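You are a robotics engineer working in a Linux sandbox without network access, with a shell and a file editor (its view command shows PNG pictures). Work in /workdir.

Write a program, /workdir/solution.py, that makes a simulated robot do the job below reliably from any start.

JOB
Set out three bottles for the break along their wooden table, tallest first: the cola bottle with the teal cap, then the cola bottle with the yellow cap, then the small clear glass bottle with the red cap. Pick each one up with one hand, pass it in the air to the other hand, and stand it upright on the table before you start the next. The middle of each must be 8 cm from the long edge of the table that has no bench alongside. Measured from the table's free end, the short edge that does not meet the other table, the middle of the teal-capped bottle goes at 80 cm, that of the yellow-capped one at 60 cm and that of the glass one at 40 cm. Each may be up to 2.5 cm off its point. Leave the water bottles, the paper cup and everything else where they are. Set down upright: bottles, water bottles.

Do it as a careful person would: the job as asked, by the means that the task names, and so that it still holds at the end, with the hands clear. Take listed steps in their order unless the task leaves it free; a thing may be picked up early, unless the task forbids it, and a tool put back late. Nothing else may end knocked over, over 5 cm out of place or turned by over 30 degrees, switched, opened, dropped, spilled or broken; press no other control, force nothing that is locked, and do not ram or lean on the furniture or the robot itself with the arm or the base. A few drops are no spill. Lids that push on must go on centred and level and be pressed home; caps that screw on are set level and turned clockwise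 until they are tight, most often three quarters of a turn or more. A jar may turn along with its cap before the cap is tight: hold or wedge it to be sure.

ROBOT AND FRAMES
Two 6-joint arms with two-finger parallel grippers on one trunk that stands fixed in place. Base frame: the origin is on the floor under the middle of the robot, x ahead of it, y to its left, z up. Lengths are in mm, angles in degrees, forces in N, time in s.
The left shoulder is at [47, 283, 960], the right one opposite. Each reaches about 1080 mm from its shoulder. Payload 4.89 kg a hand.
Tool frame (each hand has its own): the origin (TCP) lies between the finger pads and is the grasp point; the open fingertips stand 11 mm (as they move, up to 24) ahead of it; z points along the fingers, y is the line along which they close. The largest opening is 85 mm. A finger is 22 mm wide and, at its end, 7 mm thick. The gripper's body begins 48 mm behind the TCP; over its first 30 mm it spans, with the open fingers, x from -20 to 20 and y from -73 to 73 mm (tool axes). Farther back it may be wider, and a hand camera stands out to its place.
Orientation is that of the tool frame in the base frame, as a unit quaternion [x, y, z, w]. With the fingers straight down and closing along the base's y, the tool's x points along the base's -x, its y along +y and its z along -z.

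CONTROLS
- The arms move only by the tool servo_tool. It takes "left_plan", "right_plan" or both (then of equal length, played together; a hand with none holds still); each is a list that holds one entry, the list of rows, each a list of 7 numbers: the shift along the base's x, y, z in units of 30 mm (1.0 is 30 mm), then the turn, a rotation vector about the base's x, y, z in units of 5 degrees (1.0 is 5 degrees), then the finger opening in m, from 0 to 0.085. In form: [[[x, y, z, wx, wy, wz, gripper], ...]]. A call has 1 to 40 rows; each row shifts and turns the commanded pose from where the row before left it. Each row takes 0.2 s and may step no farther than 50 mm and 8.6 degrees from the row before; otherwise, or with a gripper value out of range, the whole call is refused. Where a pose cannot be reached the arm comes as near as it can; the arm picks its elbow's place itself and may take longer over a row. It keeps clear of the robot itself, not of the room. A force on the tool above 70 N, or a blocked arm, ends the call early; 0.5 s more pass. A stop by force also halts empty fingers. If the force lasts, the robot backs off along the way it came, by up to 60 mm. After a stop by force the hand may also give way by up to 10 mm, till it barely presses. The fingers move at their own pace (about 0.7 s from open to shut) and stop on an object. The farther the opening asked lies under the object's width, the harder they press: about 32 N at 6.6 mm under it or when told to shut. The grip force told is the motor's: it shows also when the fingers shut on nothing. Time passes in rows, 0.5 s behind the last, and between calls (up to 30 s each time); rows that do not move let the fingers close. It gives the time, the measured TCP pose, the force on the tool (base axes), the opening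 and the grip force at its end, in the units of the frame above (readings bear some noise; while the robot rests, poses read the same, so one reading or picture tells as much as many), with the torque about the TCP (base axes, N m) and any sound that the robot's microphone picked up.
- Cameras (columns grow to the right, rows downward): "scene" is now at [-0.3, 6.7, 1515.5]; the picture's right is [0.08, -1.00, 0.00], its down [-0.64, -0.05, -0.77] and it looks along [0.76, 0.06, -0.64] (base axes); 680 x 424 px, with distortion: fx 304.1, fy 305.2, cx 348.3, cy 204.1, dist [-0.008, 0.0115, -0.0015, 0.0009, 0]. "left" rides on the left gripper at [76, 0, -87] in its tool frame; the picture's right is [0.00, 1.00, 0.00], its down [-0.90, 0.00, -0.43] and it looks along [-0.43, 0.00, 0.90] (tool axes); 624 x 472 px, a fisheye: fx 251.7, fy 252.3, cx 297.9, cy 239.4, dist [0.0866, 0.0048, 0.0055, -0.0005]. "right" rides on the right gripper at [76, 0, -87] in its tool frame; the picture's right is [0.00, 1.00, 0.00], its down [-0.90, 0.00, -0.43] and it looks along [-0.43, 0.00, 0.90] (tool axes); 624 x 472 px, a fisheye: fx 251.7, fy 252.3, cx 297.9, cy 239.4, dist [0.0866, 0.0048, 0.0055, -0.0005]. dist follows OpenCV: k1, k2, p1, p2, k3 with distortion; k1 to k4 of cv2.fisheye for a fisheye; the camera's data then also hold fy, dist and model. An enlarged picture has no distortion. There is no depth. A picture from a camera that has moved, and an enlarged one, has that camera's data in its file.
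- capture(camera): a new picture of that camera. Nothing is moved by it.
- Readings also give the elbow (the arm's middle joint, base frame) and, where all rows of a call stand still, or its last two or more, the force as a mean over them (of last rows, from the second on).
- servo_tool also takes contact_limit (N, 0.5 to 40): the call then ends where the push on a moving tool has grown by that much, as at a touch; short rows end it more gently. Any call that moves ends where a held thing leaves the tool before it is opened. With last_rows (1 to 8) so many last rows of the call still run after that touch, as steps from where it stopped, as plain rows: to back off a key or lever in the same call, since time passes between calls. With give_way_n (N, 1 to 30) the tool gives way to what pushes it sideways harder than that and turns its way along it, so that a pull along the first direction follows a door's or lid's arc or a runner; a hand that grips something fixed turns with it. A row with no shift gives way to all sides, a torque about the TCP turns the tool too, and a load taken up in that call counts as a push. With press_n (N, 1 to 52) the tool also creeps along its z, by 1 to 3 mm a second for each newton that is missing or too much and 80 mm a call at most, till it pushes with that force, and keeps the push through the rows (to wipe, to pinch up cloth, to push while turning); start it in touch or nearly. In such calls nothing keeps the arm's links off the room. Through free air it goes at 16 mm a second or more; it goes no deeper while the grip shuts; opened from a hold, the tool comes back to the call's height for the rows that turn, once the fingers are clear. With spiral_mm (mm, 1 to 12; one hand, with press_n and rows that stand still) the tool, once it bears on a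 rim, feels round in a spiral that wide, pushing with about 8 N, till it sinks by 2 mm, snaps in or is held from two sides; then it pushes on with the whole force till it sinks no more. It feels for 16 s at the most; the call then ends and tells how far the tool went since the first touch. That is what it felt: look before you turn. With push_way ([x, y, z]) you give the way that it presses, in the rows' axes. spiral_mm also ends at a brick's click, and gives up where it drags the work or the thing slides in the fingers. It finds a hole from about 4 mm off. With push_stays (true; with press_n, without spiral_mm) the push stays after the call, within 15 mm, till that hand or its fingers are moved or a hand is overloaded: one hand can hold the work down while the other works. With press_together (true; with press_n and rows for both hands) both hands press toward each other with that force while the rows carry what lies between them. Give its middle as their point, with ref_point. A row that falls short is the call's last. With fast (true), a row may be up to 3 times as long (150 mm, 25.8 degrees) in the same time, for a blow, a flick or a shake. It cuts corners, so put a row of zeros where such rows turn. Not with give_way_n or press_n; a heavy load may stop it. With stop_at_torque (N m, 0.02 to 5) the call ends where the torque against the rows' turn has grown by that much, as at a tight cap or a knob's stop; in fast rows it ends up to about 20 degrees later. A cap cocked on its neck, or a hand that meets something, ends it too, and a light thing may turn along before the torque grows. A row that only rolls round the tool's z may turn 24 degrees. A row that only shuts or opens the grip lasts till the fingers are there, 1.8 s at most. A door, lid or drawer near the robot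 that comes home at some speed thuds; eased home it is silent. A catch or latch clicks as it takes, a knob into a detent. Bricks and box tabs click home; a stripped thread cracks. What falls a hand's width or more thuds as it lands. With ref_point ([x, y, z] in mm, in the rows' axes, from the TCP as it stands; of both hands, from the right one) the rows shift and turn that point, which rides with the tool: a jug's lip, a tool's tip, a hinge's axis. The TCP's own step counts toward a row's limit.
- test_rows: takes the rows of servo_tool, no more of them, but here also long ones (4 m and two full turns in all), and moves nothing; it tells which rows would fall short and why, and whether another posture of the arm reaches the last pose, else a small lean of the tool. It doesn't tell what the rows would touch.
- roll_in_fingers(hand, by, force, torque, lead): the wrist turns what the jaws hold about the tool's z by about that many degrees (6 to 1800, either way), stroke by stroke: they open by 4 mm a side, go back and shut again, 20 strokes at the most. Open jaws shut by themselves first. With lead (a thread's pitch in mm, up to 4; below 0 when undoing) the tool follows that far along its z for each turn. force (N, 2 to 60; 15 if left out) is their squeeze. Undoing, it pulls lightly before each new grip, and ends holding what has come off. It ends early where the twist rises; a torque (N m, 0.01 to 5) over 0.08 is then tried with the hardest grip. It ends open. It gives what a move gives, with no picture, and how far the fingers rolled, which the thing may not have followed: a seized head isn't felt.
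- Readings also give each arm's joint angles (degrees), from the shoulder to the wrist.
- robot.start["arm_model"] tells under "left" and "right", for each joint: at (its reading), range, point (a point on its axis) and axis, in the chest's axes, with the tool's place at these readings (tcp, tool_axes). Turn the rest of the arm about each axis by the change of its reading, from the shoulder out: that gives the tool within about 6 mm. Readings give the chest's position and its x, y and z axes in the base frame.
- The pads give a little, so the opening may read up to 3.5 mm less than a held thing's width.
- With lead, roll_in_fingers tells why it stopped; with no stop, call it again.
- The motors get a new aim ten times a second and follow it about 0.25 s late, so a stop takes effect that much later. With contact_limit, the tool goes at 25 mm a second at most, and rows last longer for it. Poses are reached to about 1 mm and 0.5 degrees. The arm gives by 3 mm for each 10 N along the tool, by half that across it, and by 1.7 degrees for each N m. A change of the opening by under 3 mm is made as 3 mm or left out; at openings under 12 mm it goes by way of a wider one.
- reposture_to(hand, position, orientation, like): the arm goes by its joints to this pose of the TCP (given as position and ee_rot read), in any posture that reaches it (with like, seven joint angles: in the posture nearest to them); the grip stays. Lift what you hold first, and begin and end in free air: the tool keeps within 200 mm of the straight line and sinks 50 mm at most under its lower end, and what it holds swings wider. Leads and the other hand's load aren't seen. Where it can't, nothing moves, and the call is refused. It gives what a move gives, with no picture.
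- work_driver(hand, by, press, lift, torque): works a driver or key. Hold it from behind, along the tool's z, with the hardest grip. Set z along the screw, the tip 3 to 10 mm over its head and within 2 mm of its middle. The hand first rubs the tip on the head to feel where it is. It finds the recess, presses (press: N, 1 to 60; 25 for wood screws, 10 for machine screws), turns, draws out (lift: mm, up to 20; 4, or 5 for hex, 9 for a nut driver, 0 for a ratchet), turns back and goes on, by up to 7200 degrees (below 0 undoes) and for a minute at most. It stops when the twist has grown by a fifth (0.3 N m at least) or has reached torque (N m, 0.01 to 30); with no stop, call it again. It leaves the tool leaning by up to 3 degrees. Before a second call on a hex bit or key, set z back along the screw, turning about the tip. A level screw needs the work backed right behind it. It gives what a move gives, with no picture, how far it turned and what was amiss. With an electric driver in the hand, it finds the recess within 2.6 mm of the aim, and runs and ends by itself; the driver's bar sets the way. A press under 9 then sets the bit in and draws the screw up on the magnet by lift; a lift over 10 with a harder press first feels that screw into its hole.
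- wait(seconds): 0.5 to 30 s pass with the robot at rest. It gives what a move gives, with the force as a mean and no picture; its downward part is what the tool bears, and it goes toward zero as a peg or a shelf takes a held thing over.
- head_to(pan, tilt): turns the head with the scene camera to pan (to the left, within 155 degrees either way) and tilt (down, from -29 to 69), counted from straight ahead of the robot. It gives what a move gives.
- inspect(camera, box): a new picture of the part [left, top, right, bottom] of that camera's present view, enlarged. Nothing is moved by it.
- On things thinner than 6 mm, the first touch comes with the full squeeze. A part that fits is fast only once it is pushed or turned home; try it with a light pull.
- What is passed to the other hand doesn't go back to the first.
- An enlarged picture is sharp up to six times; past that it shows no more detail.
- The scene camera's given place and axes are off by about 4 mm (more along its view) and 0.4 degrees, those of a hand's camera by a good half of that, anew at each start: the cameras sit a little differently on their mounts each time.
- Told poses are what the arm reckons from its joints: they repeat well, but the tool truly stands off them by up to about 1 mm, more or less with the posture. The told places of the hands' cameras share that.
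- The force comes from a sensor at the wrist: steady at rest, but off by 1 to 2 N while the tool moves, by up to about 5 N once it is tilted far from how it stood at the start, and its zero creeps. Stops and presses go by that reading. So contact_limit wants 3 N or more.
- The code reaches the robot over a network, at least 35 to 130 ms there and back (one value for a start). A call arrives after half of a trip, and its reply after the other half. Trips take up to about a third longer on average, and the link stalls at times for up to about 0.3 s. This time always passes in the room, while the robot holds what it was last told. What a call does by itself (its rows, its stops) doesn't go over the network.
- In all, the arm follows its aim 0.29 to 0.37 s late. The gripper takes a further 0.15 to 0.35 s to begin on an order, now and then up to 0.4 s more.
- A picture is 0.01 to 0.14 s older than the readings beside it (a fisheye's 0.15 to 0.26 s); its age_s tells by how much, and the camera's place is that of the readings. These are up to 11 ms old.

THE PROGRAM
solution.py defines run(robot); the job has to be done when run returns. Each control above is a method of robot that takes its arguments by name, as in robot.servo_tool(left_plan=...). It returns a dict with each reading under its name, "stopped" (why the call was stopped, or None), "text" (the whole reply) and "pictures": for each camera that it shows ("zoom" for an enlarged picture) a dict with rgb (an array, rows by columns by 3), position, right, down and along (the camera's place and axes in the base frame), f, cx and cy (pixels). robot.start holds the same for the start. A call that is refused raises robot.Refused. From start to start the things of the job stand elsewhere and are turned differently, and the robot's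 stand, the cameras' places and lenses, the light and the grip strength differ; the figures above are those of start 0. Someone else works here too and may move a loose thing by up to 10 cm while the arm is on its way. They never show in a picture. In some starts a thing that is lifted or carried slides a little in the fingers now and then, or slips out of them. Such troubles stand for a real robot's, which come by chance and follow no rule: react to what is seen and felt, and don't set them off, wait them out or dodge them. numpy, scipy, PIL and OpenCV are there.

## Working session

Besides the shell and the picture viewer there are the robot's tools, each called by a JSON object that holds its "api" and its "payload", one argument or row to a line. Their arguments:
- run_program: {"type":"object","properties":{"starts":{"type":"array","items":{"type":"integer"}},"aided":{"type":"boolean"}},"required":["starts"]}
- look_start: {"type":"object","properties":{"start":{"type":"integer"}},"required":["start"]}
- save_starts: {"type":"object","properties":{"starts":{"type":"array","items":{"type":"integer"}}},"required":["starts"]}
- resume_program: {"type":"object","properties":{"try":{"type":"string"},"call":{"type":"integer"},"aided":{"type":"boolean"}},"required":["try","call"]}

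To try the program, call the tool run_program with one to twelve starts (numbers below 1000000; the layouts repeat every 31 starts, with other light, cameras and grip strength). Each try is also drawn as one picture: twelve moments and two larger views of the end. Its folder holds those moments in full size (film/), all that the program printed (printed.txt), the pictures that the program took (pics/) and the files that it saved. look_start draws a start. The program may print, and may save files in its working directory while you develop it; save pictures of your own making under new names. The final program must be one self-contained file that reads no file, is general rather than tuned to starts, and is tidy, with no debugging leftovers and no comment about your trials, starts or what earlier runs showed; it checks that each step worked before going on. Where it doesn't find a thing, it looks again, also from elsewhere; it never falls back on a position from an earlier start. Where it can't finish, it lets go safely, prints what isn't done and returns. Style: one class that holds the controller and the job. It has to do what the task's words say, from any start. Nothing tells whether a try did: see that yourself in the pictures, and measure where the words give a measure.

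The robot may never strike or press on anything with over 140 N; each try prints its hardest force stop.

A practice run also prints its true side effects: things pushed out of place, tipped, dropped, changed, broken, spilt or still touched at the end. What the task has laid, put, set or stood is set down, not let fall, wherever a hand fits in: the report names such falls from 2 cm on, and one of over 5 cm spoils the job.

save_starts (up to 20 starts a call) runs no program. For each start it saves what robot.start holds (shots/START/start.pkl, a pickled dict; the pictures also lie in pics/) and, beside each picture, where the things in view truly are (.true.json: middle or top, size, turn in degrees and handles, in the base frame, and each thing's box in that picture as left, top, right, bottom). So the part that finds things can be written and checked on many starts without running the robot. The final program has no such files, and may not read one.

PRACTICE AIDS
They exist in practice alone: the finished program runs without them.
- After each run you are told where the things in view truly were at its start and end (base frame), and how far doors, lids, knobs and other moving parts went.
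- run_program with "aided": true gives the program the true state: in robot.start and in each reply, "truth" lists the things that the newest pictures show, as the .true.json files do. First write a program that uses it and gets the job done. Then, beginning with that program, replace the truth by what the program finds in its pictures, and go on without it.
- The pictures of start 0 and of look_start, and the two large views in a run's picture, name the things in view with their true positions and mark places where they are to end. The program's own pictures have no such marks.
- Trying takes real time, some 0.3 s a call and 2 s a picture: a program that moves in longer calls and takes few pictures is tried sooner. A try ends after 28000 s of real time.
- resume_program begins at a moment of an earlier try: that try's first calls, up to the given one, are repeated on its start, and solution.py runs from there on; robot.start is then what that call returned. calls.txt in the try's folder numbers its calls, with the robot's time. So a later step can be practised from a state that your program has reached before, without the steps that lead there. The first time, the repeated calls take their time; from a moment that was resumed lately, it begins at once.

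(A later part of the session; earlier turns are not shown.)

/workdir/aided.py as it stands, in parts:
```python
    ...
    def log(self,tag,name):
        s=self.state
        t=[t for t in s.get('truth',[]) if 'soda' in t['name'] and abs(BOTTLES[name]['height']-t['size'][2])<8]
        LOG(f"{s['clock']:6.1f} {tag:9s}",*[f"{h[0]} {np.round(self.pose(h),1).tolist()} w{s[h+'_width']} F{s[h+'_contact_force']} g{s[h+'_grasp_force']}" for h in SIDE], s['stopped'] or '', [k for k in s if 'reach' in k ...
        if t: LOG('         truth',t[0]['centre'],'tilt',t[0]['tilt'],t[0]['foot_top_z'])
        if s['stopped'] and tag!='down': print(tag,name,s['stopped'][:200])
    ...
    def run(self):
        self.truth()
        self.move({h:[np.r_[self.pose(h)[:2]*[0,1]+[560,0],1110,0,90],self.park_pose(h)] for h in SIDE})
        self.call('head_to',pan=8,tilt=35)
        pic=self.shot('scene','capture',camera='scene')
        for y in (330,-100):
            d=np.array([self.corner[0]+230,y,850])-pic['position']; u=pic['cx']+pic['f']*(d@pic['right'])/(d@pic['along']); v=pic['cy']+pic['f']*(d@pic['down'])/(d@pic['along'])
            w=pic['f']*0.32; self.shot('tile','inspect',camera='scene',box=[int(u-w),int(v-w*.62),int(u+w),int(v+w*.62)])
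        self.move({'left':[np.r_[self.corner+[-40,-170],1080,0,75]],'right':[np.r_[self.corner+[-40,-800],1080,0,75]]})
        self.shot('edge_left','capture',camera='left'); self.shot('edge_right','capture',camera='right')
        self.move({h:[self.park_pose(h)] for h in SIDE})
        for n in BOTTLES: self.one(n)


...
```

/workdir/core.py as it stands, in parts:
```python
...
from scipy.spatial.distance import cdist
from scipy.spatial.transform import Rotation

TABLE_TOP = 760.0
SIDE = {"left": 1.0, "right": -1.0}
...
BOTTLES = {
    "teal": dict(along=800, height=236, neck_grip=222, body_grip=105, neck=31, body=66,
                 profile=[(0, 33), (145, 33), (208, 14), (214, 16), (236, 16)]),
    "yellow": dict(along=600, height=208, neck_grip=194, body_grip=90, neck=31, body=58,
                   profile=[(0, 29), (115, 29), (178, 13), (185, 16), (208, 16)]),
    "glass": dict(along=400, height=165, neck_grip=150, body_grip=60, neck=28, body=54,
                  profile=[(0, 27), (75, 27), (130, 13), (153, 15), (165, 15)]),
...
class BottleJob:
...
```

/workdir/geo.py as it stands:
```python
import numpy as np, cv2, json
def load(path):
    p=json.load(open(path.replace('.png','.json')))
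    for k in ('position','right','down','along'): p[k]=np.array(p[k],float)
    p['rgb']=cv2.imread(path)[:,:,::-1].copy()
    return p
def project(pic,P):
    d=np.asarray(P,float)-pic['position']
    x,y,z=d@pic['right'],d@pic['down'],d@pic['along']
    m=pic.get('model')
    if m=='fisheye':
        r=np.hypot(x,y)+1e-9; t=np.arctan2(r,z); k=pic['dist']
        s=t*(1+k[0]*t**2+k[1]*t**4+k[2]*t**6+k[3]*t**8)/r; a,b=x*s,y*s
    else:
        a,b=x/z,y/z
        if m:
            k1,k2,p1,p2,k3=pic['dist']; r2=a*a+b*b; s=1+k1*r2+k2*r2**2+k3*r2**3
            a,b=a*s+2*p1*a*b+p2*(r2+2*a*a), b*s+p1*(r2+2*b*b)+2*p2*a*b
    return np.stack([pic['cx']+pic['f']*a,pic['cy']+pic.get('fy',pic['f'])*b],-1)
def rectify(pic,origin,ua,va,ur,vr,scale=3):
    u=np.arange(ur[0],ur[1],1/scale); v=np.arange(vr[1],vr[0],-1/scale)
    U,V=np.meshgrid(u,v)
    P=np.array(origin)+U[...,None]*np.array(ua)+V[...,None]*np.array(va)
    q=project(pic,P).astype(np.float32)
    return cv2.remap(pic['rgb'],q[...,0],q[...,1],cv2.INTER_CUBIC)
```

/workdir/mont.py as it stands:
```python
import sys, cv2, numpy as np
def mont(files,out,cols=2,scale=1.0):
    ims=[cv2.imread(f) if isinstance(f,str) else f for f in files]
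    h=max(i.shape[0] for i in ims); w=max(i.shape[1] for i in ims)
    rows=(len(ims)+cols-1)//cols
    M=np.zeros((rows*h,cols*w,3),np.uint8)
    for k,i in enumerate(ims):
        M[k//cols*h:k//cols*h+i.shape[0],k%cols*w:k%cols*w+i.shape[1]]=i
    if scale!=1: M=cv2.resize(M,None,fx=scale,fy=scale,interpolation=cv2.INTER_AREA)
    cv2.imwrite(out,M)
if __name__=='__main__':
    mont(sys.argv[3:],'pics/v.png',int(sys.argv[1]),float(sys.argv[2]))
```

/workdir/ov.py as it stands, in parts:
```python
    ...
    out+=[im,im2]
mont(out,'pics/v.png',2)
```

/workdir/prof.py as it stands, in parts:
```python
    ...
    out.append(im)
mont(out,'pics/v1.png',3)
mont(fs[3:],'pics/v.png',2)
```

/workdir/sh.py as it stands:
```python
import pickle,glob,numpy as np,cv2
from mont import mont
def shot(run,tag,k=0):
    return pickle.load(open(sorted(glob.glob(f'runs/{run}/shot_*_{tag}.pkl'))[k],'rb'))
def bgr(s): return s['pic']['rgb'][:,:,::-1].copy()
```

```bash
cd /workdir; cat >> sh.py <<'E'
from geo import project
H={'teal':236,'yellow':208,'glass':165}
def truths(s):
    out={}
    for t in s['truth']:
        if 'soda' in t['name']: out[min(H,key=lambda n:abs(H[n]-t['size'][2]))]=t
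        if 'table' in t['name']: out['corner']=np.array([t['top'][0]-250,t['top'][1]+1100.])
    return out
E
python3 - <<'E'
from sh import *
def hsv(px):
    a=cv2.cvtColor(np.median(px.reshape(-1,3),0).astype(np.float32).reshape(1,1,3)/255,cv2.COLOR_RGB2HSV)[0,0]
    return f"{a[0]:4.0f},{a[1]:.2f},{a[2]:.2f}"
def patch(pic,P,r):
    u,v=project(pic,P).astype(int); return pic['rgb'][max(v-r,0):v+r+1,max(u-r,0):u+r+1]
crops=[]
for s in range(1,13):
    r=f'007_start{s}'; T=truths(shot(r,'scene')); pic=shot(r,'tile')['pic']; c=T['corner']
    l=f"{s:2d} S wood {hsv(patch(pic,[c[0]+40,c[1]-150,760],8))} floor {hsv(pic['rgb'][5:30,5:100])}"
    for n in H:
        p=shot(r,'hover_'+n)['pic']; P=[*T[n]['centre'][:2],760+H[n]-6]
        l+=f" | {hsv(patch(p,P,8))}"
        u,v=project(p,P).astype(int); crops.append(cv2.flip(p['rgb'][v-55:v+45,u-50:u+50,::-1],-1))
    e=shot(r,'edge_left')['pic']
    l+=f" wood {hsv(patch(e,[c[0]+30,c[1]-60,760],5))} floor {hsv(patch(e,[c[0]-60,c[1]-60,760],10))}"
    print(l)
mont(crops,'pics/v.png',12,1)
mont([bgr(shot(f'007_start{s}','tile',k)) for s in (2,7,10,11) for k in (0,1)],'pics/v1.png',2,0.8)
E
```

```text
 1 S wood   37,0.46,0.80 floor   41,0.17,0.59 |  178,0.50,0.42 |   41,0.81,0.81 |    2,0.78,0.50 wood   36,0.46,0.93 floor   35,0.19,0.75
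 2 S wood   33,0.50,0.79 floor   30,0.22,0.50 |  180,0.35,0.33 |   41,0.76,0.53 |    2,0.73,0.52 wood   33,0.48,0.58 floor   29,0.19,0.44
 3 S wood   35,0.45,0.66 floor   30,0.12,0.41 |  180,0.59,0.31 |   41,0.81,0.67 |    1,0.85,0.41 wood   33,0.47,0.71 floor   27,0.16,0.55
 4 S wood   36,0.44,0.71 floor   35,0.14,0.49 |  184,0.45,0.52 |   43,0.69,0.80 |    1,0.67,0.76 wood   37,0.42,0.82 floor   39,0.09,0.63
 5 S wood   38,0.43,0.69 floor   43,0.12,0.46 |  182,0.44,0.53 |   43,0.65,0.89 |    2,0.65,0.84 wood   38,0.43,0.93 floor   39,0.12,0.73
 6 S wood   36,0.44,0.70 floor   37,0.13,0.48 |  185,0.44,0.49 |   44,0.66,0.80 |    1,0.69,0.69 wood   37,0.42,0.79 floor   40,0.10,0.62
 7 S wood   37,0.40,0.56 floor   50,0.06,0.41 |  189,0.64,0.36 |   46,0.73,0.56 |    0,0.78,0.36 wood   41,0.36,0.73 floor  132,0.03,0.61
 8 S wood   35,0.44,0.81 floor   35,0.15,0.59 |  186,0.54,0.58 |   47,0.64,0.98 |    0,0.60,0.84 wood   41,0.36,0.97 floor   60,0.05,0.78
 9 S wood   35,0.44,0.74 floor   37,0.17,0.55 |  176,0.51,0.52 |   44,0.73,0.95 |    2,0.75,0.63 wood   39,0.44,0.93 floor   43,0.17,0.76
10 S wood   38,0.39,0.67 floor   50,0.06,0.41 |  184,0.38,0.49 |   41,0.68,0.87 |    1,0.72,0.67 wood   33,0.45,0.78 floor   27,0.15,0.61
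11 S wood   40,0.39,0.63 floor   60,0.07,0.40 |  181,0.44,0.52 |   43,0.53,0.86 |    1,0.63,0.76 wood   38,0.42,0.83 floor   45,0.10,0.64
12 S wood   36,0.43,0.64 floor   36,0.13,0.46 |  178,0.38,0.39 |   41,0.70,0.65 |    2,0.72,0.57 wood   35,0.47,0.68 floor   32,0.17,0.54
```

View /workdir/pics/v.png

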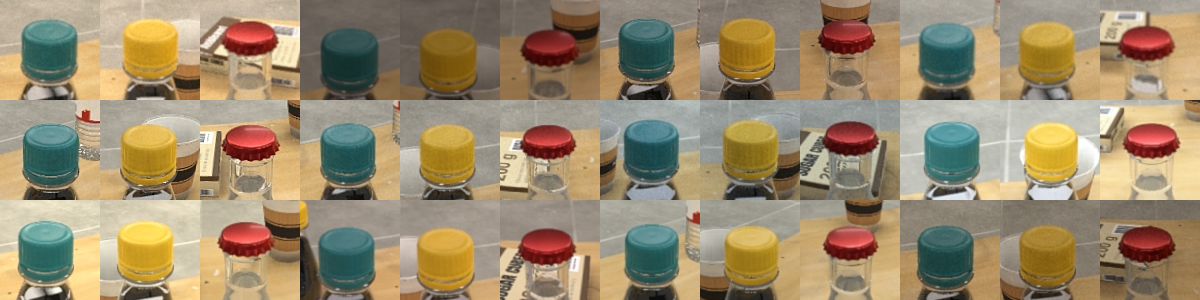

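View /workdir/pics/v1.png

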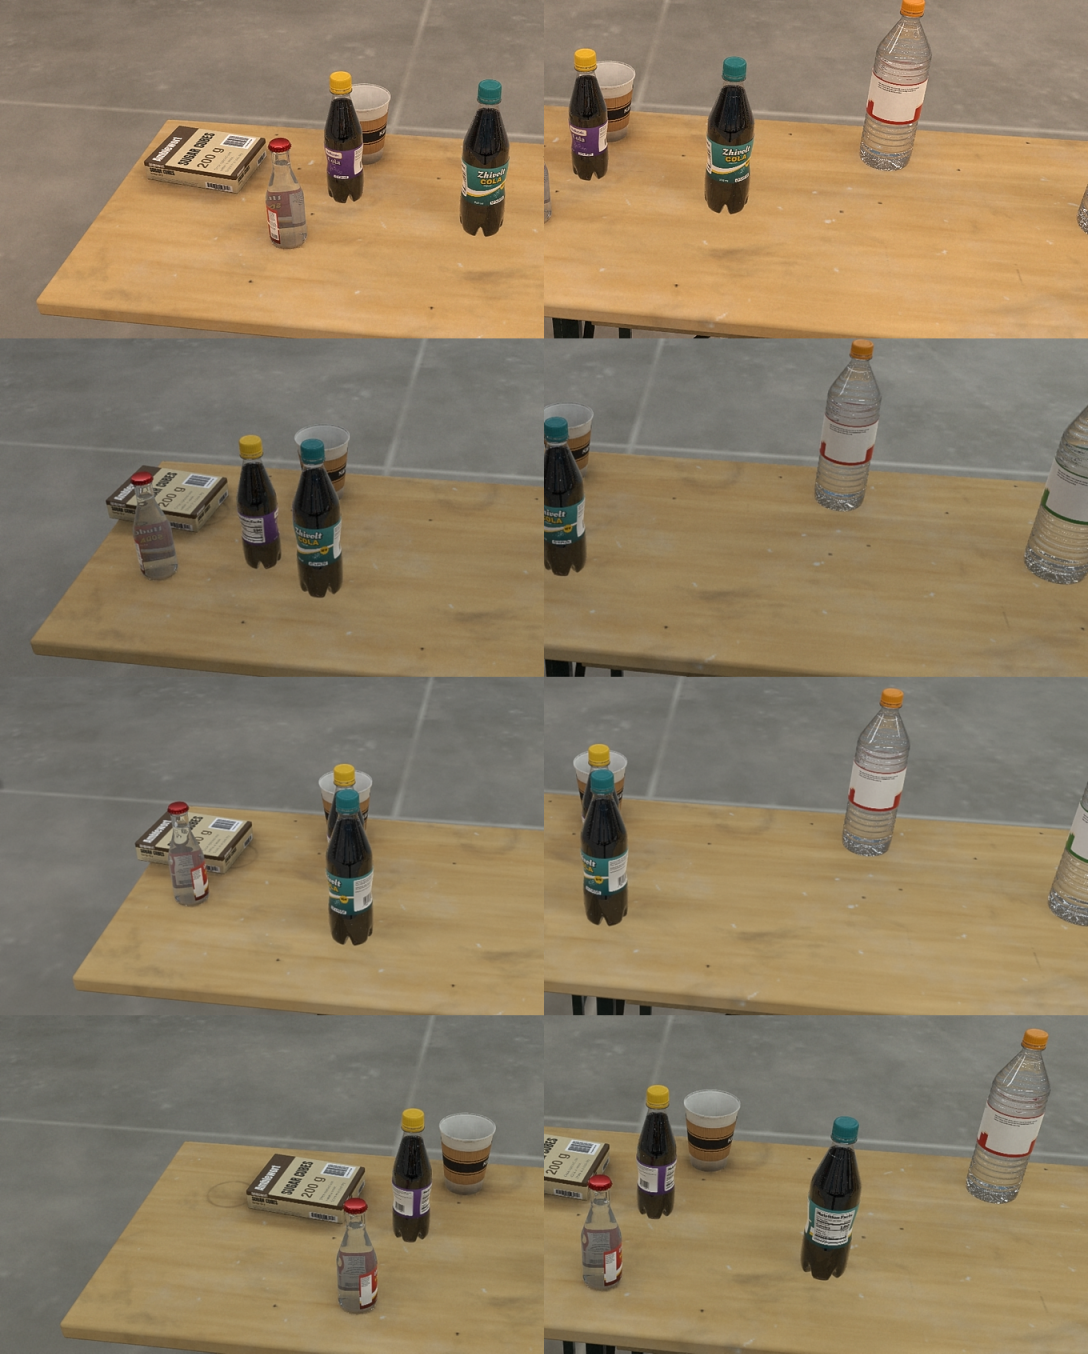

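```bash
cd /workdir; cat > see.py <<'E'

    # ---- seeing
    @staticmethod
    def project(picture, points):
        apart = np.asarray(points, float) - picture["position"]
        x, y, z = (apart @ picture[axis] for axis in ("right", "down", "along"))
        if picture.get("model") == "fisheye":
            off = np.hypot(x, y) + 1e-9
            angle = np.arctan2(off, z)
            scale = angle * np.polyval([*picture["dist"][::-1], 1], angle ** 2) / off
            u, v = x * scale, y * scale
        else:
            u, v = x / np.maximum(z, 1e-3), y / np.maximum(z, 1e-3)
            if "dist" in picture:
                k1, k2, p1, p2, k3 = picture["dist"]
                square = np.minimum(u * u + v * v, 4.0)
                scale = np.polyval([k3, k2, k1, 1], square)
                u, v = (u * scale + 2 * p1 * u * v + p2 * (square + 2 * u * u),
                        v * scale + 2 * p2 * u * v + p1 * (square + 2 * v * v))
        return np.stack([picture["cx"] + picture["f"] * u, picture["cy"] + picture.get("fy", picture["f"]) * v], -1)

    def sample(self, picture, layer, points):
        pixels = np.clip(self.project(picture, points), -9, 9999).astype(np.float32)
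        return cv2.remap(picture[layer], pixels[..., 0], pixels[..., 1], cv2.INTER_LINEAR)

    @staticmethod
    def classify(picture):
        rgb = cv2.GaussianBlur(picture["rgb"].astype(np.float32), (0, 0), 0.7) + 8
        red, green, blue = np.log(rgb).transpose(2, 0, 1)
        warmth, redness, light = red - blue, red - green, rgb.max(2)
        woody = (light > 70) & (redness > 0.1 * warmth) & (redness < 0.6 * warmth)
        usual = 0.6
        for _ in range(6):
            near = woody & (np.abs(warmth - usual - 0.05) < 0.22)
            if near.sum() < 200:
                break
            usual = np.median(warmth[near])
        found = near.sum() >= 200
        a = redness - (np.median(redness[near]) if found else 0.18)
        b = blue - green - (np.median((blue - green)[near]) if found else -0.38)
        light = light / (np.median(light[near]) if found else 180.0)

        def soft(width, *margins):
            return np.clip(0.5 + np.min(margins, 0) / width, 0, 1).astype(np.float32)

        return dict(picture,
                    wood=soft(0.2, a - b + 0.2, 0.3 - a + b, 0.2 - np.abs(a), light - 0.3),
                    dark=soft(0.2, 0.42 - light),
                    seen=np.ones_like(light),
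                    teal=soft(0.2, -a - 0.38, b - 0.15, 0.62 - b, light - 0.17),
                    yellow=soft(0.1, -b - 0.16, -0.25 * b - a + 0.02, a + 0.2, light - 0.4),
                    glass=soft(0.2, a - 0.33, b + 0.55 * a - 0.1 - 0.45 * a, light - 0.2))

    @staticmethod
    def plane(origin, first, second, us, vs):
        return np.asarray(origin) + us[:, None, None] * np.asarray(first) + vs[None, :, None] * np.asarray(second)

    def table_plane(self, height, deep, along):
        return self.plane(np.r_[self.corner, height], np.r_[self.inward, 0], np.r_[self.lengthwise, 0], deep, along)

    @staticmethod
    def fit_line(along, off):
        slope = theilslopes(off, along)[0]
        middle = np.median(off - slope * along)
        good = np.abs(off - slope * along - middle) < 6
        return np.polyfit(along[good], off[good], 1), good

    def outline(self, picture, deep, along):
        wood = (self.sample(picture, "wood", self.table_plane(TABLE_TOP, deep, along)) > 0.5).astype(np.uint8)
        wood = cv2.morphologyEx(wood, cv2.MORPH_OPEN, np.ones((5, 5), np.uint8))
        count, labels, stats, _ = cv2.connectedComponentsWithStats(wood)
        if count < 2:
            return np.zeros((0, 2)), np.zeros((0, 2))
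        top = labels == 1 + stats[1:, cv2.CC_STAT_AREA].argmax()
        seen = self.sample(picture, "seen", self.table_plane(TABLE_TOP, deep, along)) > 0.99
        step = deep[1] - deep[0]
        edge = [(deep[i] - step / 2, along[j]) for j, i in enumerate(top.argmax(0)) if i > 2 and seen[i - 3, j]]
        end = [(deep[i], along[j] - step / 2) for i, j in enumerate(top.argmax(1)) if j > 2 and seen[i, j - 3]]
        frame = np.array([self.inward, self.lengthwise])
        edge, end = (self.corner + np.reshape(points, (-1, 2)) @ frame for points in (edge, end))
        eye = picture["position"]
        edge = eye[:2] + (edge - eye[:2]) * (1 + BOARD / (eye[2] - TABLE_TOP))
        return edge, end

    def fit_table(self, edge, end):
        if len(edge) < 40:
            return False
        edge = edge[::max(1, len(edge) // 300)]
        (slope, offset), good = self.fit_line(edge[:, 1], edge[:, 0])
        inward = np.array([1.0, -slope]) / np.hypot(1, slope)
        lengthwise = np.array([inward[1], -inward[0]])
        deep, along = (end - [offset, 0]) @ inward, (end - [offset, 0]) @ lengthwise
        along = along[(deep > 15) & (deep < 250)]
        if good.mean() < 0.6 or len(along) < 15 or np.mean(np.abs(along - np.median(along)) < 8) < 0.6:
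            return False
        self.corner = [offset, 0] + np.median(along) * lengthwise
        self.inward, self.lengthwise = inward, lengthwise
        return True

    def measure_cap(self, picture, name, centre):
        spec = BOTTLES[name]
        radius, tall = spec["cap"]
        ray = centre - picture["position"]
        ray /= np.linalg.norm(ray)
        aside = np.array([-ray[1], ray[0], 0.0]) / np.hypot(*ray[:2])
        up = np.cross(ray, aside)
        steps = np.arange(-45, 45.1, 0.5)
        mask = (self.sample(picture, name, self.plane(centre, up, aside, steps, steps)) > 0.5).astype(np.uint8)
        mask = cv2.morphologyEx(mask, cv2.MORPH_CLOSE, np.ones((7, 7), np.uint8))
        mask = cv2.morphologyEx(mask, cv2.MORPH_OPEN, np.ones((7, 7), np.uint8))
        blobs = cv2.findContours(mask, cv2.RETR_EXTERNAL, cv2.CHAIN_APPROX_NONE)[0]
        turn = np.linspace(0, 2 * np.pi, 40)
        model = np.c_[radius * np.cos(turn),
                      radius * abs(ray[2]) * np.sin(turn) + np.sign(np.sin(turn)) * up[2] * tall / 2]
        model = cv2.convexHull(model.astype(np.float32))
        best = (0.0, centre, 1.0)
        for blob in blobs:
            hull = (cv2.convexHull(blob) * 0.5 - 45).astype(np.float32)
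            moments = cv2.moments(hull)
            if moments["m00"] < 100:
                continue
            middle = np.float32([moments["m10"], moments["m01"]]) / np.float32(moments["m00"])
            shared = cv2.intersectConvexConvex(hull - middle, model)[0]
            match = shared / (moments["m00"] + cv2.contourArea(model) - shared)
            match *= np.sqrt(cv2.contourArea(blob) / 4 / moments["m00"])
            if match > best[0]:
                best = (match, centre + middle[0] * aside + middle[1] * up, np.ptp(hull[..., 0]) / (2 * radius))
        return best

    def sightings(self, picture, name, deep=(0, 500), along=(0, 1300)):
        spec, eye = BOTTLES[name], picture["position"]
        level = TABLE_TOP + spec["height"] - spec["cap"][1] / 2
        points = self.table_plane(level, np.arange(*deep, 3.0), np.arange(*along, 3.0))
        mask = (self.sample(picture, name, points) > 0.5).astype(np.uint8)
        count, labels, stats, _ = cv2.connectedComponentsWithStats(mask)
        found = []
        for k in np.flatnonzero(stats[:, cv2.CC_STAT_AREA] > 30)[1:]:
            centre = points[labels == k].mean(0)
            for _ in range(2):
                match, centre, size = self.measure_cap(picture, name, centre)
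                centre = eye + (centre - eye) * (level - eye[2]) / (centre[2] - eye[2])
            foot = np.r_[centre[:2], TABLE_TOP]
            dark = self.sample(picture, "dark", foot + np.outer(spec["height"] - np.arange(55, 95, 5), [0, 0, 1])[None]).mean()
            found.append((match, size, dark, foot))
        return sorted(found, key=lambda f: -f[0])
E
python3 - <<'E'
s=open('/workdir/core.py').read()
s=s.replace("from scipy.spatial.transform import Rotation","from scipy.spatial.transform import Rotation\nfrom scipy.stats import theilslopes")
s=s.replace("TABLE_TOP = 760.0","TABLE_TOP, BOARD = 760.0, 28.0")
s=s.replace("neck=31, body=66,","cap=(15.5, 21), body=66,").replace("neck=31, body=58,","cap=(15.5, 21), body=58,").replace("neck=28, body=54,","cap=(14.5, 10), body=54,")
open('/workdir/core.py','w').write(s)
E
cat core.py see.py > dev.py; cat > seetest.py <<'E'
from sh import *
from dev import *
import sys
np.set_printoptions(suppress=True,precision=1,linewidth=200)
class R: pass
r=R(); r.start=pickle.load(open('shots/0/start.pkl','rb'))
for s in range(1,13):
    run=f'007_start{s}'; j=BottleJob(r); sc=shot(run,'scene'); T=truths(sc); c=T['corner']
    j.corner=np.zeros(2); j.inward=np.array([1.,0]); j.lengthwise=np.array([0,-1.])
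    p=j.classify(sc['pic']); ok=j.fit_table(*j.outline(p,np.arange(400,1600,4.),np.arange(-1200,700,4.)))
    l=f"{s:2d} scene {ok} {j.corner-c} {np.degrees(j.inward[1]):.1f}"
    def marks(): return np.c_[j.corner+np.array([[0,0],[0,800],[250,0]])@[j.inward,j.lengthwise],[760]*3]
    m0=marks()
    L=j.classify(shot(run,'edge_left')['pic']); Rr=j.classify(shot(run,'edge_right')['pic'])
    e1,end=j.outline(L,np.arange(-80,260,2.),np.arange(-100,450,2.)); e2,_=j.outline(Rr,np.arange(-80,120,2.),np.arange(550,1050,2.))
    ok=j.fit_table(np.vstack([e1,e2]),end)
    l+=f" hand {ok} {j.corner-c} {np.degrees(j.inward[1]):.1f} L {np.median(e1[:,0])-c[0]:.1f} R {np.median(e2[:,0])-c[0]:.1f}"
    fix=Rotation.align_vectors(marks()-p['position'],m0-p['position'])[0]
    print(l)
    def show(p,n): return ' '.join(f"[m{m:.2f} s{sz:.2f} d{d:.1f} {f[0]-T[n]['centre'][0]:.0f},{f[1]-T[n]['centre'][1]:.0f}]" for m,sz,d,f in j.sightings(p,n)[:2] if m>.3)
    tiles=[]
    for k in (0,1):
        t=shot(run,'tile',k)['pic']
        for a in('right','down','along'): t[a]=fix.apply(t[a])
        tiles.append(j.classify(t))
    for n in H:
        print('   ',n[:3],'T0',show(tiles[0],n),'T1',show(tiles[1],n),'HOV',show(j.classify(shot(run,'hover_'+n)['pic']),n),'EL',show(L,n))
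E
python3 seetest.py
```

```text
 1 scene True [17.7 13.1] -0.6 hand True [ 3.7 -0. ] -0.1 L 3.7 R 2.1
    tea T0 [m0.95 s0.98 d1.0 1,1] T1 [m0.94 s0.97 d1.0 1,1] HOV [m0.93 s1.00 d1.0 2,-1] EL [m0.81 s0.94 d1.0 3,-1]
    yel T0 [m0.94 s0.98 d1.0 -3,-1] T1  HOV [m0.95 s0.98 d1.0 2,-1] EL [m0.84 s0.94 d1.0 2,-0]
    gla T0 [m0.76 s0.98 d0.0 1,0] T1  HOV [m0.79 s1.03 d0.0 5,0] EL [m0.75 s1.00 d0.0 6,1]
 2 scene True [  9.4 -10. ] -0.0 hand True [-1.8 -1.5] 0.2 L -0.3 R 1.7
    tea T0 [m0.97 s1.00 d1.0 2,0] [m0.50 s1.00 d0.9 -212,2] T1 [m0.97 s1.00 d1.0 1,0] [m0.50 s0.97 d0.9 -212,2] HOV [m0.90 s0.97 d1.0 -8,3] EL [m0.86 s0.95 d0.8 3,-9]
    yel T0 [m0.96 s1.00 d1.0 -2,1] T1 [m0.96 s1.00 d1.0 -2,1] HOV [m0.90 s0.95 d1.0 -10,-1] EL 
    gla T0 [m0.69 s0.93 d0.0 0,1] T1  HOV [m0.78 s0.98 d0.0 -6,-0] [m0.45 s0.60 d0.0 224,-439] EL 
 3 scene True [15.4  8.2] -0.1 hand True [ 4.5 -1. ] 0.0 L 3.6 R 4.9
    tea T0 [m0.95 s0.97 d1.0 5,-1] T1 [m0.94 s0.97 d1.0 5,-1] HOV [m0.96 s1.00 d1.0 4,-0] EL [m0.88 s0.97 d1.0 2,-2]
    yel T0 [m0.95 s0.97 d1.0 3,-1] T1 [m0.95 s0.97 d1.0 4,-1] HOV [m0.96 s1.03 d1.0 3,1] EL 
    gla T0 [m0.69 s0.93 d0.0 5,-0] T1 [m0.70 s0.93 d0.0 5,-0] HOV [m0.84 s1.00 d0.0 7,0] EL 
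 4 scene True [9.9 0.6] -0.3 hand True [ 1.7 -0.6] -0.1 L 1.7 R 0.3
    tea T0 [m0.93 s0.97 d1.0 -1,-1] T1 [m0.93 s0.97 d1.0 -1,-1] HOV [m0.90 s0.97 d1.0 -2,2] EL [m0.74 s0.90 d1.0 1,-2]
    yel T0 [m0.96 s1.00 d1.0 -2,-1] T1 [m0.96 s1.00 d1.0 -3,-1] HOV [m0.94 s0.98 d1.0 -1,2] EL [m0.79 s0.94 d1.0 -1,1]
    gla T0 [m0.75 s1.00 d0.0 1,-1] T1  HOV [m0.72 s0.97 d0.0 -0,2] EL [m0.70 s0.95 d0.0 2,-0]
 5 scene True [-4.8 -9. ] 0.4 hand True [-0.5 -1.9] 0.2 L 0.2 R 2.5
    tea T0  T1 [m0.92 s0.97 d1.0 -4,8] HOV [m0.94 s0.98 d1.0 -3,0] EL 
    yel T0 [m0.92 s0.95 d1.0 -8,6] T1 [m0.92 s0.97 d1.0 -9,6] HOV [m0.93 s1.00 d1.0 -4,1] EL [m0.88 s0.98 d1.0 -4,1]
    gla T0 [m0.72 s0.97 d0.0 -4,5] T1 [m0.46 s0.60 d0.0 -3,0] HOV [m0.77 s1.00 d0.0 -1,-0] [m0.35 s0.47 d0.0 234,-423] EL [m0.82 s0.97 d0.0 1,-4] [m0.35 s0.53 d0.0 133,-402]
 6 scene True [4.8 3.5] 0.2 hand True [-0.6 -5.4] 0.1 L -0.2 R 1.6
    tea T0 [m0.93 s0.97 d1.0 -2,-4] T1 [m0.92 s0.97 d1.0 -2,-4] HOV [m0.89 s0.95 d1.0 -1,2] EL [m0.81 s0.90 d1.0 -2,4]
    yel T0 [m0.95 s0.98 d1.0 -4,-4] T1 [m0.96 s0.98 d1.0 -5,-5] HOV [m0.87 s0.95 d1.0 -3,2] EL 
    gla T0 [m0.78 s1.00 d0.0 -2,-5] T1  HOV [m0.73 s0.97 d0.0 0,1] [m0.38 s0.53 d0.0 238,-472] EL [m0.68 s0.91 d0.0 -3,0]
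 7 scene True [ 3.9 -6. ] -0.0 hand True [ 3.7 -2.3] -0.3 L 2.2 R -2.1
    tea T0 [m0.90 s0.95 d1.0 -8,1] T1 [m0.92 s0.98 d1.0 -8,1] HOV [m0.94 s0.98 d1.0 1,-2] [m0.34 s0.48 d0.2 342,-772] EL 
    yel T0 [m0.90 s0.97 d1.0 -9,-1] T1  HOV [m0.94 s0.98 d1.0 1,-1] EL [m0.84 s0.97 d1.0 -4,-2]
    gla T0 [m0.73 s0.98 d0.0 -3,-0] T1  HOV [m0.78 s1.03 d0.0 4,-1] [m0.34 s0.47 d0.0 225,-481] EL [m0.69 s0.97 d0.0 3,-2]
 8 scene True [5.3 6.5] -0.2 hand True [ 1.8 -4.6] -0.1 L 1.3 R 0.7
    tea T0 [m0.97 s0.98 d1.0 1,-4] [m0.31 s0.39 d0.8 -219,-32] T1 [m0.96 s0.98 d1.0 1,-4] HOV [m0.92 s0.97 d1.0 -1,-1] EL 
    yel T0 [m0.95 s1.00 d1.0 -2,-4] T1 [m0.76 s0.79 d1.0 -2,-7] HOV [m0.93 s0.98 d1.0 -2,-1] EL [m0.87 s0.97 d1.0 -3,-2]
    gla T0 [m0.74 s0.98 d0.0 2,-3] T1  HOV [m0.75 s0.98 d0.0 2,-1] EL [m0.75 s0.91 d0.0 1,-2]
 9 scene True [2.7 2. ] -0.5 hand True [2.9 2.1] -0.2 L 2.5 R -0.5
    tea T0 [m0.92 s0.97 d1.0 -3,5] T1 [m0.93 s0.97 d1.0 -3,5] HOV [m0.90 s0.97 d1.0 1,2] EL [m0.79 s0.94 d1.0 -2,6]
    yel T0 [m0.93 s0.97 d1.0 -6,4] T1 [m0.94 s0.97 d1.0 -7,4] HOV [m0.94 s1.00 d1.0 0,2] EL 
    gla T0 [m0.73 s0.97 d0.0 -1,5] T1 [m0.68 s0.86 d0.0 -1,4] HOV [m0.78 s0.98 d0.0 3,1] [m0.40 s0.53 d0.0 235,-442] EL 
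10 scene True [ 0.7 -3. ] -0.4 hand True [-3.5 -3.6] 0.4 L -1.9 R 1.9
    tea T0 [m0.95 s1.00 d1.0 -8,4] T1 [m0.94 s0.98 d1.0 -8,4] HOV [m0.89 s0.97 d1.0 -6,3] EL [m0.92 s1.00 d1.0 0,-2]
    yel T0 [m0.91 s0.94 d0.3 -9,4] T1 [m0.91 s0.94 d0.4 -9,4] HOV [m0.88 s0.94 d1.0 -7,3] EL 
    gla T0 [m0.70 s0.97 d0.0 -10,1] T1  HOV [m0.74 s0.98 d0.0 -6,1] [m0.42 s0.60 d0.0 244,-510] EL [m0.68 s0.91 d0.0 -3,1]
11 scene True [-3.   0.5] -0.2 hand True [-0.3 -7.6] 0.3 L 0.9 R 2.7
    tea T0  T1 [m0.95 s0.97 d1.0 1,-1] HOV [m0.86 s0.94 d0.9 -3,-0] EL [m0.82 s0.94 d0.6 -5,6]
    yel T0 [m0.94 s0.97 d1.0 -3,-1] T1 [m0.95 s1.00 d1.0 -3,-1] HOV [m0.81 s0.95 d1.0 -5,3] [m0.40 s0.66 d0.0 -249,-1164] EL 
    gla T0 [m0.78 s0.98 d0.0 -0,-1] T1 [m0.77 s0.98 d0.0 -0,-1] HOV [m0.68 s0.93 d0.0 -2,-0] EL [m0.62 s0.88 d0.0 -2,1] [m0.31 s0.40 d0.0 171,-373]
12 scene True [-1.9 -7.2] -0.4 hand True [-0.9 -2.3] 0.0 L -0.6 R -0.5
    tea T0 [m0.92 s0.98 d1.0 -8,-1] T1 [m0.92 s0.98 d1.0 -8,-1] HOV [m0.89 s0.95 d1.0 -4,3] [m0.35 s0.60 d0.0 389,-610] EL [m0.92 s0.97 d1.0 -3,1]
    yel T0 [m0.92 s0.97 d1.0 -10,-1] T1 [m0.91 s0.97 d1.0 -10,-1] HOV [m0.90 s0.97 d1.0 -4,2] EL [m0.90 s0.97 d1.0 -5,1]
    gla T0 [m0.74 s1.00 d0.0 -7,-2] T1  HOV [m0.74 s0.97 d0.0 -2,2] EL [m0.76 s1.00 d0.0 -1,1]
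```

```bash
cd /workdir; cat > seetest2.py <<'E'
from sh import *
from dev import *
np.set_printoptions(suppress=True,precision=1,linewidth=200)
class R: pass
r=R(); r.start=pickle.load(open('shots/0/start.pkl','rb'))
E={n:[] for n in H}; crops=[]
for s in range(1,13):
    run=f'007_start{s}'; j=BottleJob(r); T=truths(shot(run,'scene')); j.corner=T['corner']; j.inward=np.array([1.,0]); j.lengthwise=np.array([0,-1.])
    for n in H:
        h=j.classify(shot(run,'hover_'+n)['pic']); a=j.classify(shot(run,'at_'+n)['pic'])
        lv=760+H[n]-BOTTLES[n]['cap'][1]/2; t=np.r_[T[n]['centre'][:2],lv]
        m,sz,_,f=j.sightings(h,n)[0]; c=np.r_[f[:2],lv]; u=c-h['position']; u[2]=0; u/=np.linalg.norm(u)
        m2,c2,s2=j.measure_cap(a,n,c)
        A=np.zeros((3,3)); b=np.zeros(3)
        for o,p in((h['position'],c),(a['position'],c2)):
            d=(p-o)/np.linalg.norm(p-o); M=np.eye(3)-np.outer(d,d); A+=M; b+=M@o
        x=np.linalg.solve(A,b)
        cw=h['position']+(c-h['position'])/sz; cw2=a['position']+(c2-a['position'])/s2
        E[n].append([(c-t)@u,(cw-t)@u,(cw2-t)@u,(x-t)@u,x[2]-lv,np.cross(u,c2-t)[2],m2*10])
        uv=project(a,c).astype(int); cr=a['rgb'][uv[1]-45:uv[1]+45,uv[0]-55:uv[0]+55,::-1].copy(); mk=a[n][uv[1]-45:uv[1]+45,uv[0]-55:uv[0]+55]>.5
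        cv2.drawContours(cr,cv2.findContours(mk.astype(np.uint8),cv2.RETR_LIST,cv2.CHAIN_APPROX_NONE)[0],-1,(0,255,0)); crops.append(cv2.flip(cr,-1))
for n in H:
    e=np.array(E[n]); print(n,'plane,width,width2,tri,z,lat,m'); print(e.mean(0),e.std(0),e.min(0))
mont(crops,'pics/v.png',12)
E
python3 seetest2.py
```

```text
teal plane,width,width2,tri,z,lat,m
[ -1.9   2.2 -54.6  -4.6   0.5  12.9   4.8] [3.4 3.1 4.6 2.7 1.  3.  0.5] [ -8.   -4.  -63.9 -10.6  -1.4   5.5   3.6]
yellow plane,width,width2,tri,z,lat,m
[-2.7 -0.1  2.4 -4.4  1.1  0.5  7.6] [3.8 2.1 2.7 2.4 1.5 1.4 0.4] [ -9.8  -4.6  -2.8 -10.5  -1.8  -1.5   7. ]
glass plane,width,width2,tri,z,lat,m
[ 0.3  2.3 19.  -3.7  2.3  0.9  5. ] [3.8 3.3 8.6 2.3 1.4 2.  0.7] [-5.6 -3.3  4.4 -8.9 -0.6 -3.5  4. ]
```

View /workdir/pics/v.png

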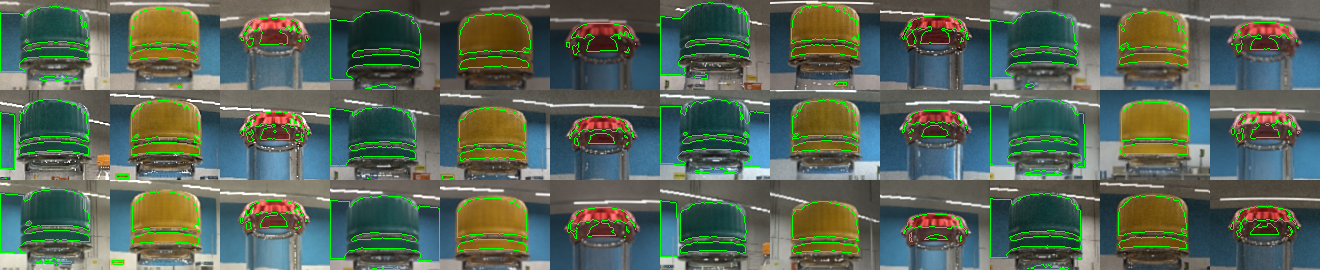

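```bash
cd /workdir; cat > seetest3.py <<'E'
from sh import *
import dev
from dev import *
np.set_printoptions(suppress=True,precision=2,linewidth=200)
class R: pass
r=R(); r.start=pickle.load(open('shots/0/start.pkl','rb'))
def ab(p):
    rgb=cv2.GaussianBlur(p['rgb'].astype(np.float32),(0,0),.7)+8; l=np.log(rgb); a=l[...,0]-l[...,1]; b=l[...,2]-l[...,1]; w=p['wood']>.5
    p['a']=a-np.median(a[w]); p['b']=b-np.median(b[w]); return np.median(a[w]),np.median(b[w])
for s in range(1,13):
    run=f'007_start{s}'; j=BottleJob(r); T=truths(shot(run,'scene'))
    t=np.r_[T['teal']['centre'][:2],760+226]; l=f'{s:2d}'
    for tag in ('at_teal','hover_teal'):
        p=j.classify(shot(run,tag)['pic']); w=ab(p); g=j.plane(t,[0,0,1.],[0,1.,0],np.arange(-5,8.),np.arange(-10,10.))
        A,B=j.sample(p,'a',g),j.sample(p,'b',g); l+=f' cap a {np.percentile(A,[5,95])} b {np.percentile(B,[5,95])}'
        if tag=='at_teal':
            m=(p['a']<-.4); u,v=project(p,t).astype(int); m[:,u-50:u+50]=False; m[:240]=False
            l+=f" wall a {np.median(p['a'][m]):.2f} b {np.percentile(p['b'][m],[10,50])} wood {np.array(w)}"
    print(l)
for cap in [(14.5,10),(14.3,8),(14,7),(14,6),(13.5,7),(14,5)]:
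    BOTTLES['glass']['cap']=cap; M=[]
    for s in range(1,13):
        run=f'007_start{s}'; j=BottleJob(r); T=truths(shot(run,'scene')); j.corner=T['corner']; j.inward=np.array([1.,0]); j.lengthwise=np.array([0,-1.])
        o=[]
        for tag in('tile','hover_glass'):
            f=j.sightings(j.classify(shot(run,tag)['pic']),'glass')[0]; o+=[f[0],f[1],f[3][0]-T['glass']['centre'][0]]
        M.append(o)
    print(cap,np.mean(M,0),np.min(M,0))
E
python3 seetest3.py
```

```text
 1 cap a [-1.05 -0.2 ] b [0.23 0.32] wall a -0.64 b [0.48 0.53] wood [ 0.18 -0.37] cap a [-0.95 -0.66] b [0.29 0.34]
 2 cap a [-1.14 -0.22] b [0.27 0.35] wall a -0.71 b [0.52 0.58] wood [ 0.23 -0.38] cap a [-0.94 -0.6 ] b [0.33 0.39]
 3 cap a [-1.1 -0.2] b [0.25 0.35] wall a -0.68 b [0.49 0.55] wood [ 0.21 -0.35] cap a [-1.02 -0.72] b [0.31 0.36]
 4 cap a [-1.09 -0.21] b [0.26 0.35] wall a -0.68 b [0.5  0.55] wood [ 0.17 -0.32] cap a [-1.04 -0.47] b [0.32 0.36]
 5 cap a [-1.05 -0.21] b [0.23 0.34] wall a -0.68 b [0.5  0.55] wood [ 0.17 -0.35] cap a [-0.97 -0.48] b [0.29 0.37]
 6 cap a [-1.13 -0.23] b [0.26 0.36] wall a -0.67 b [0.49 0.55] wood [ 0.16 -0.34] cap a [-1.04 -0.5 ] b [0.31 0.37]
 7 cap a [-1.05 -0.22] b [0.26 0.35] wall a -0.66 b [0.46 0.53] wood [ 0.1  -0.29] cap a [-1.   -0.59] b [0.3  0.37]
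 8 cap a [-1.01 -0.23] b [0.23 0.31] wall a -0.67 b [0.47 0.53] wood [ 0.13 -0.3 ] cap a [-0.91 -0.66] b [0.27 0.34]
 9 cap a [-1.01 -0.2 ] b [0.26 0.33] wall a -0.66 b [0.48 0.53] wood [ 0.16 -0.38] cap a [-0.96 -0.56] b [0.3  0.34]
10 cap a [-1.03 -0.22] b [0.28 0.35] wall a -0.68 b [0.52 0.56] wood [ 0.21 -0.35] cap a [-0.97 -0.62] b [0.35 0.38]
11 cap a [-1.06 -0.62] b [0.29 0.34] wall a -0.69 b [0.51 0.56] wood [ 0.16 -0.35] cap a [-0.99 -0.49] b [0.31 0.38]
12 cap a [-1.12 -0.22] b [0.27 0.37] wall a -0.67 b [0.49 0.55] wood [ 0.2  -0.38] cap a [-0.97 -0.58] b [0.33 0.38]
(14.5, 10) [0.74 0.98 2.49 0.76 0.99 0.34] [ 0.7   0.95 -8.82  0.68  0.93 -5.66]
(14.3, 8) [ 0.82  1.    0.98  0.82  0.98 -1.42] [  0.78   0.96 -10.21   0.73   0.91  -7.27]
(14, 7) [ 0.88  1.01  0.24  0.88  1.   -2.22] [  0.84   0.98 -10.78   0.79   0.93  -7.95]
(14, 6) [ 0.92  1.01 -0.56  0.91  0.99 -3.11] [  0.89   0.98 -11.56   0.82   0.93  -8.86]
(13.5, 7) [ 0.9   1.05  0.24  0.9   1.04 -2.22] [  0.87   1.02 -10.78   0.83   0.96  -7.95]
(14, 5) [ 0.94  1.01 -1.32  0.93  0.98 -3.98] [  0.92   0.96 -12.23   0.86   0.93  -9.72]
```

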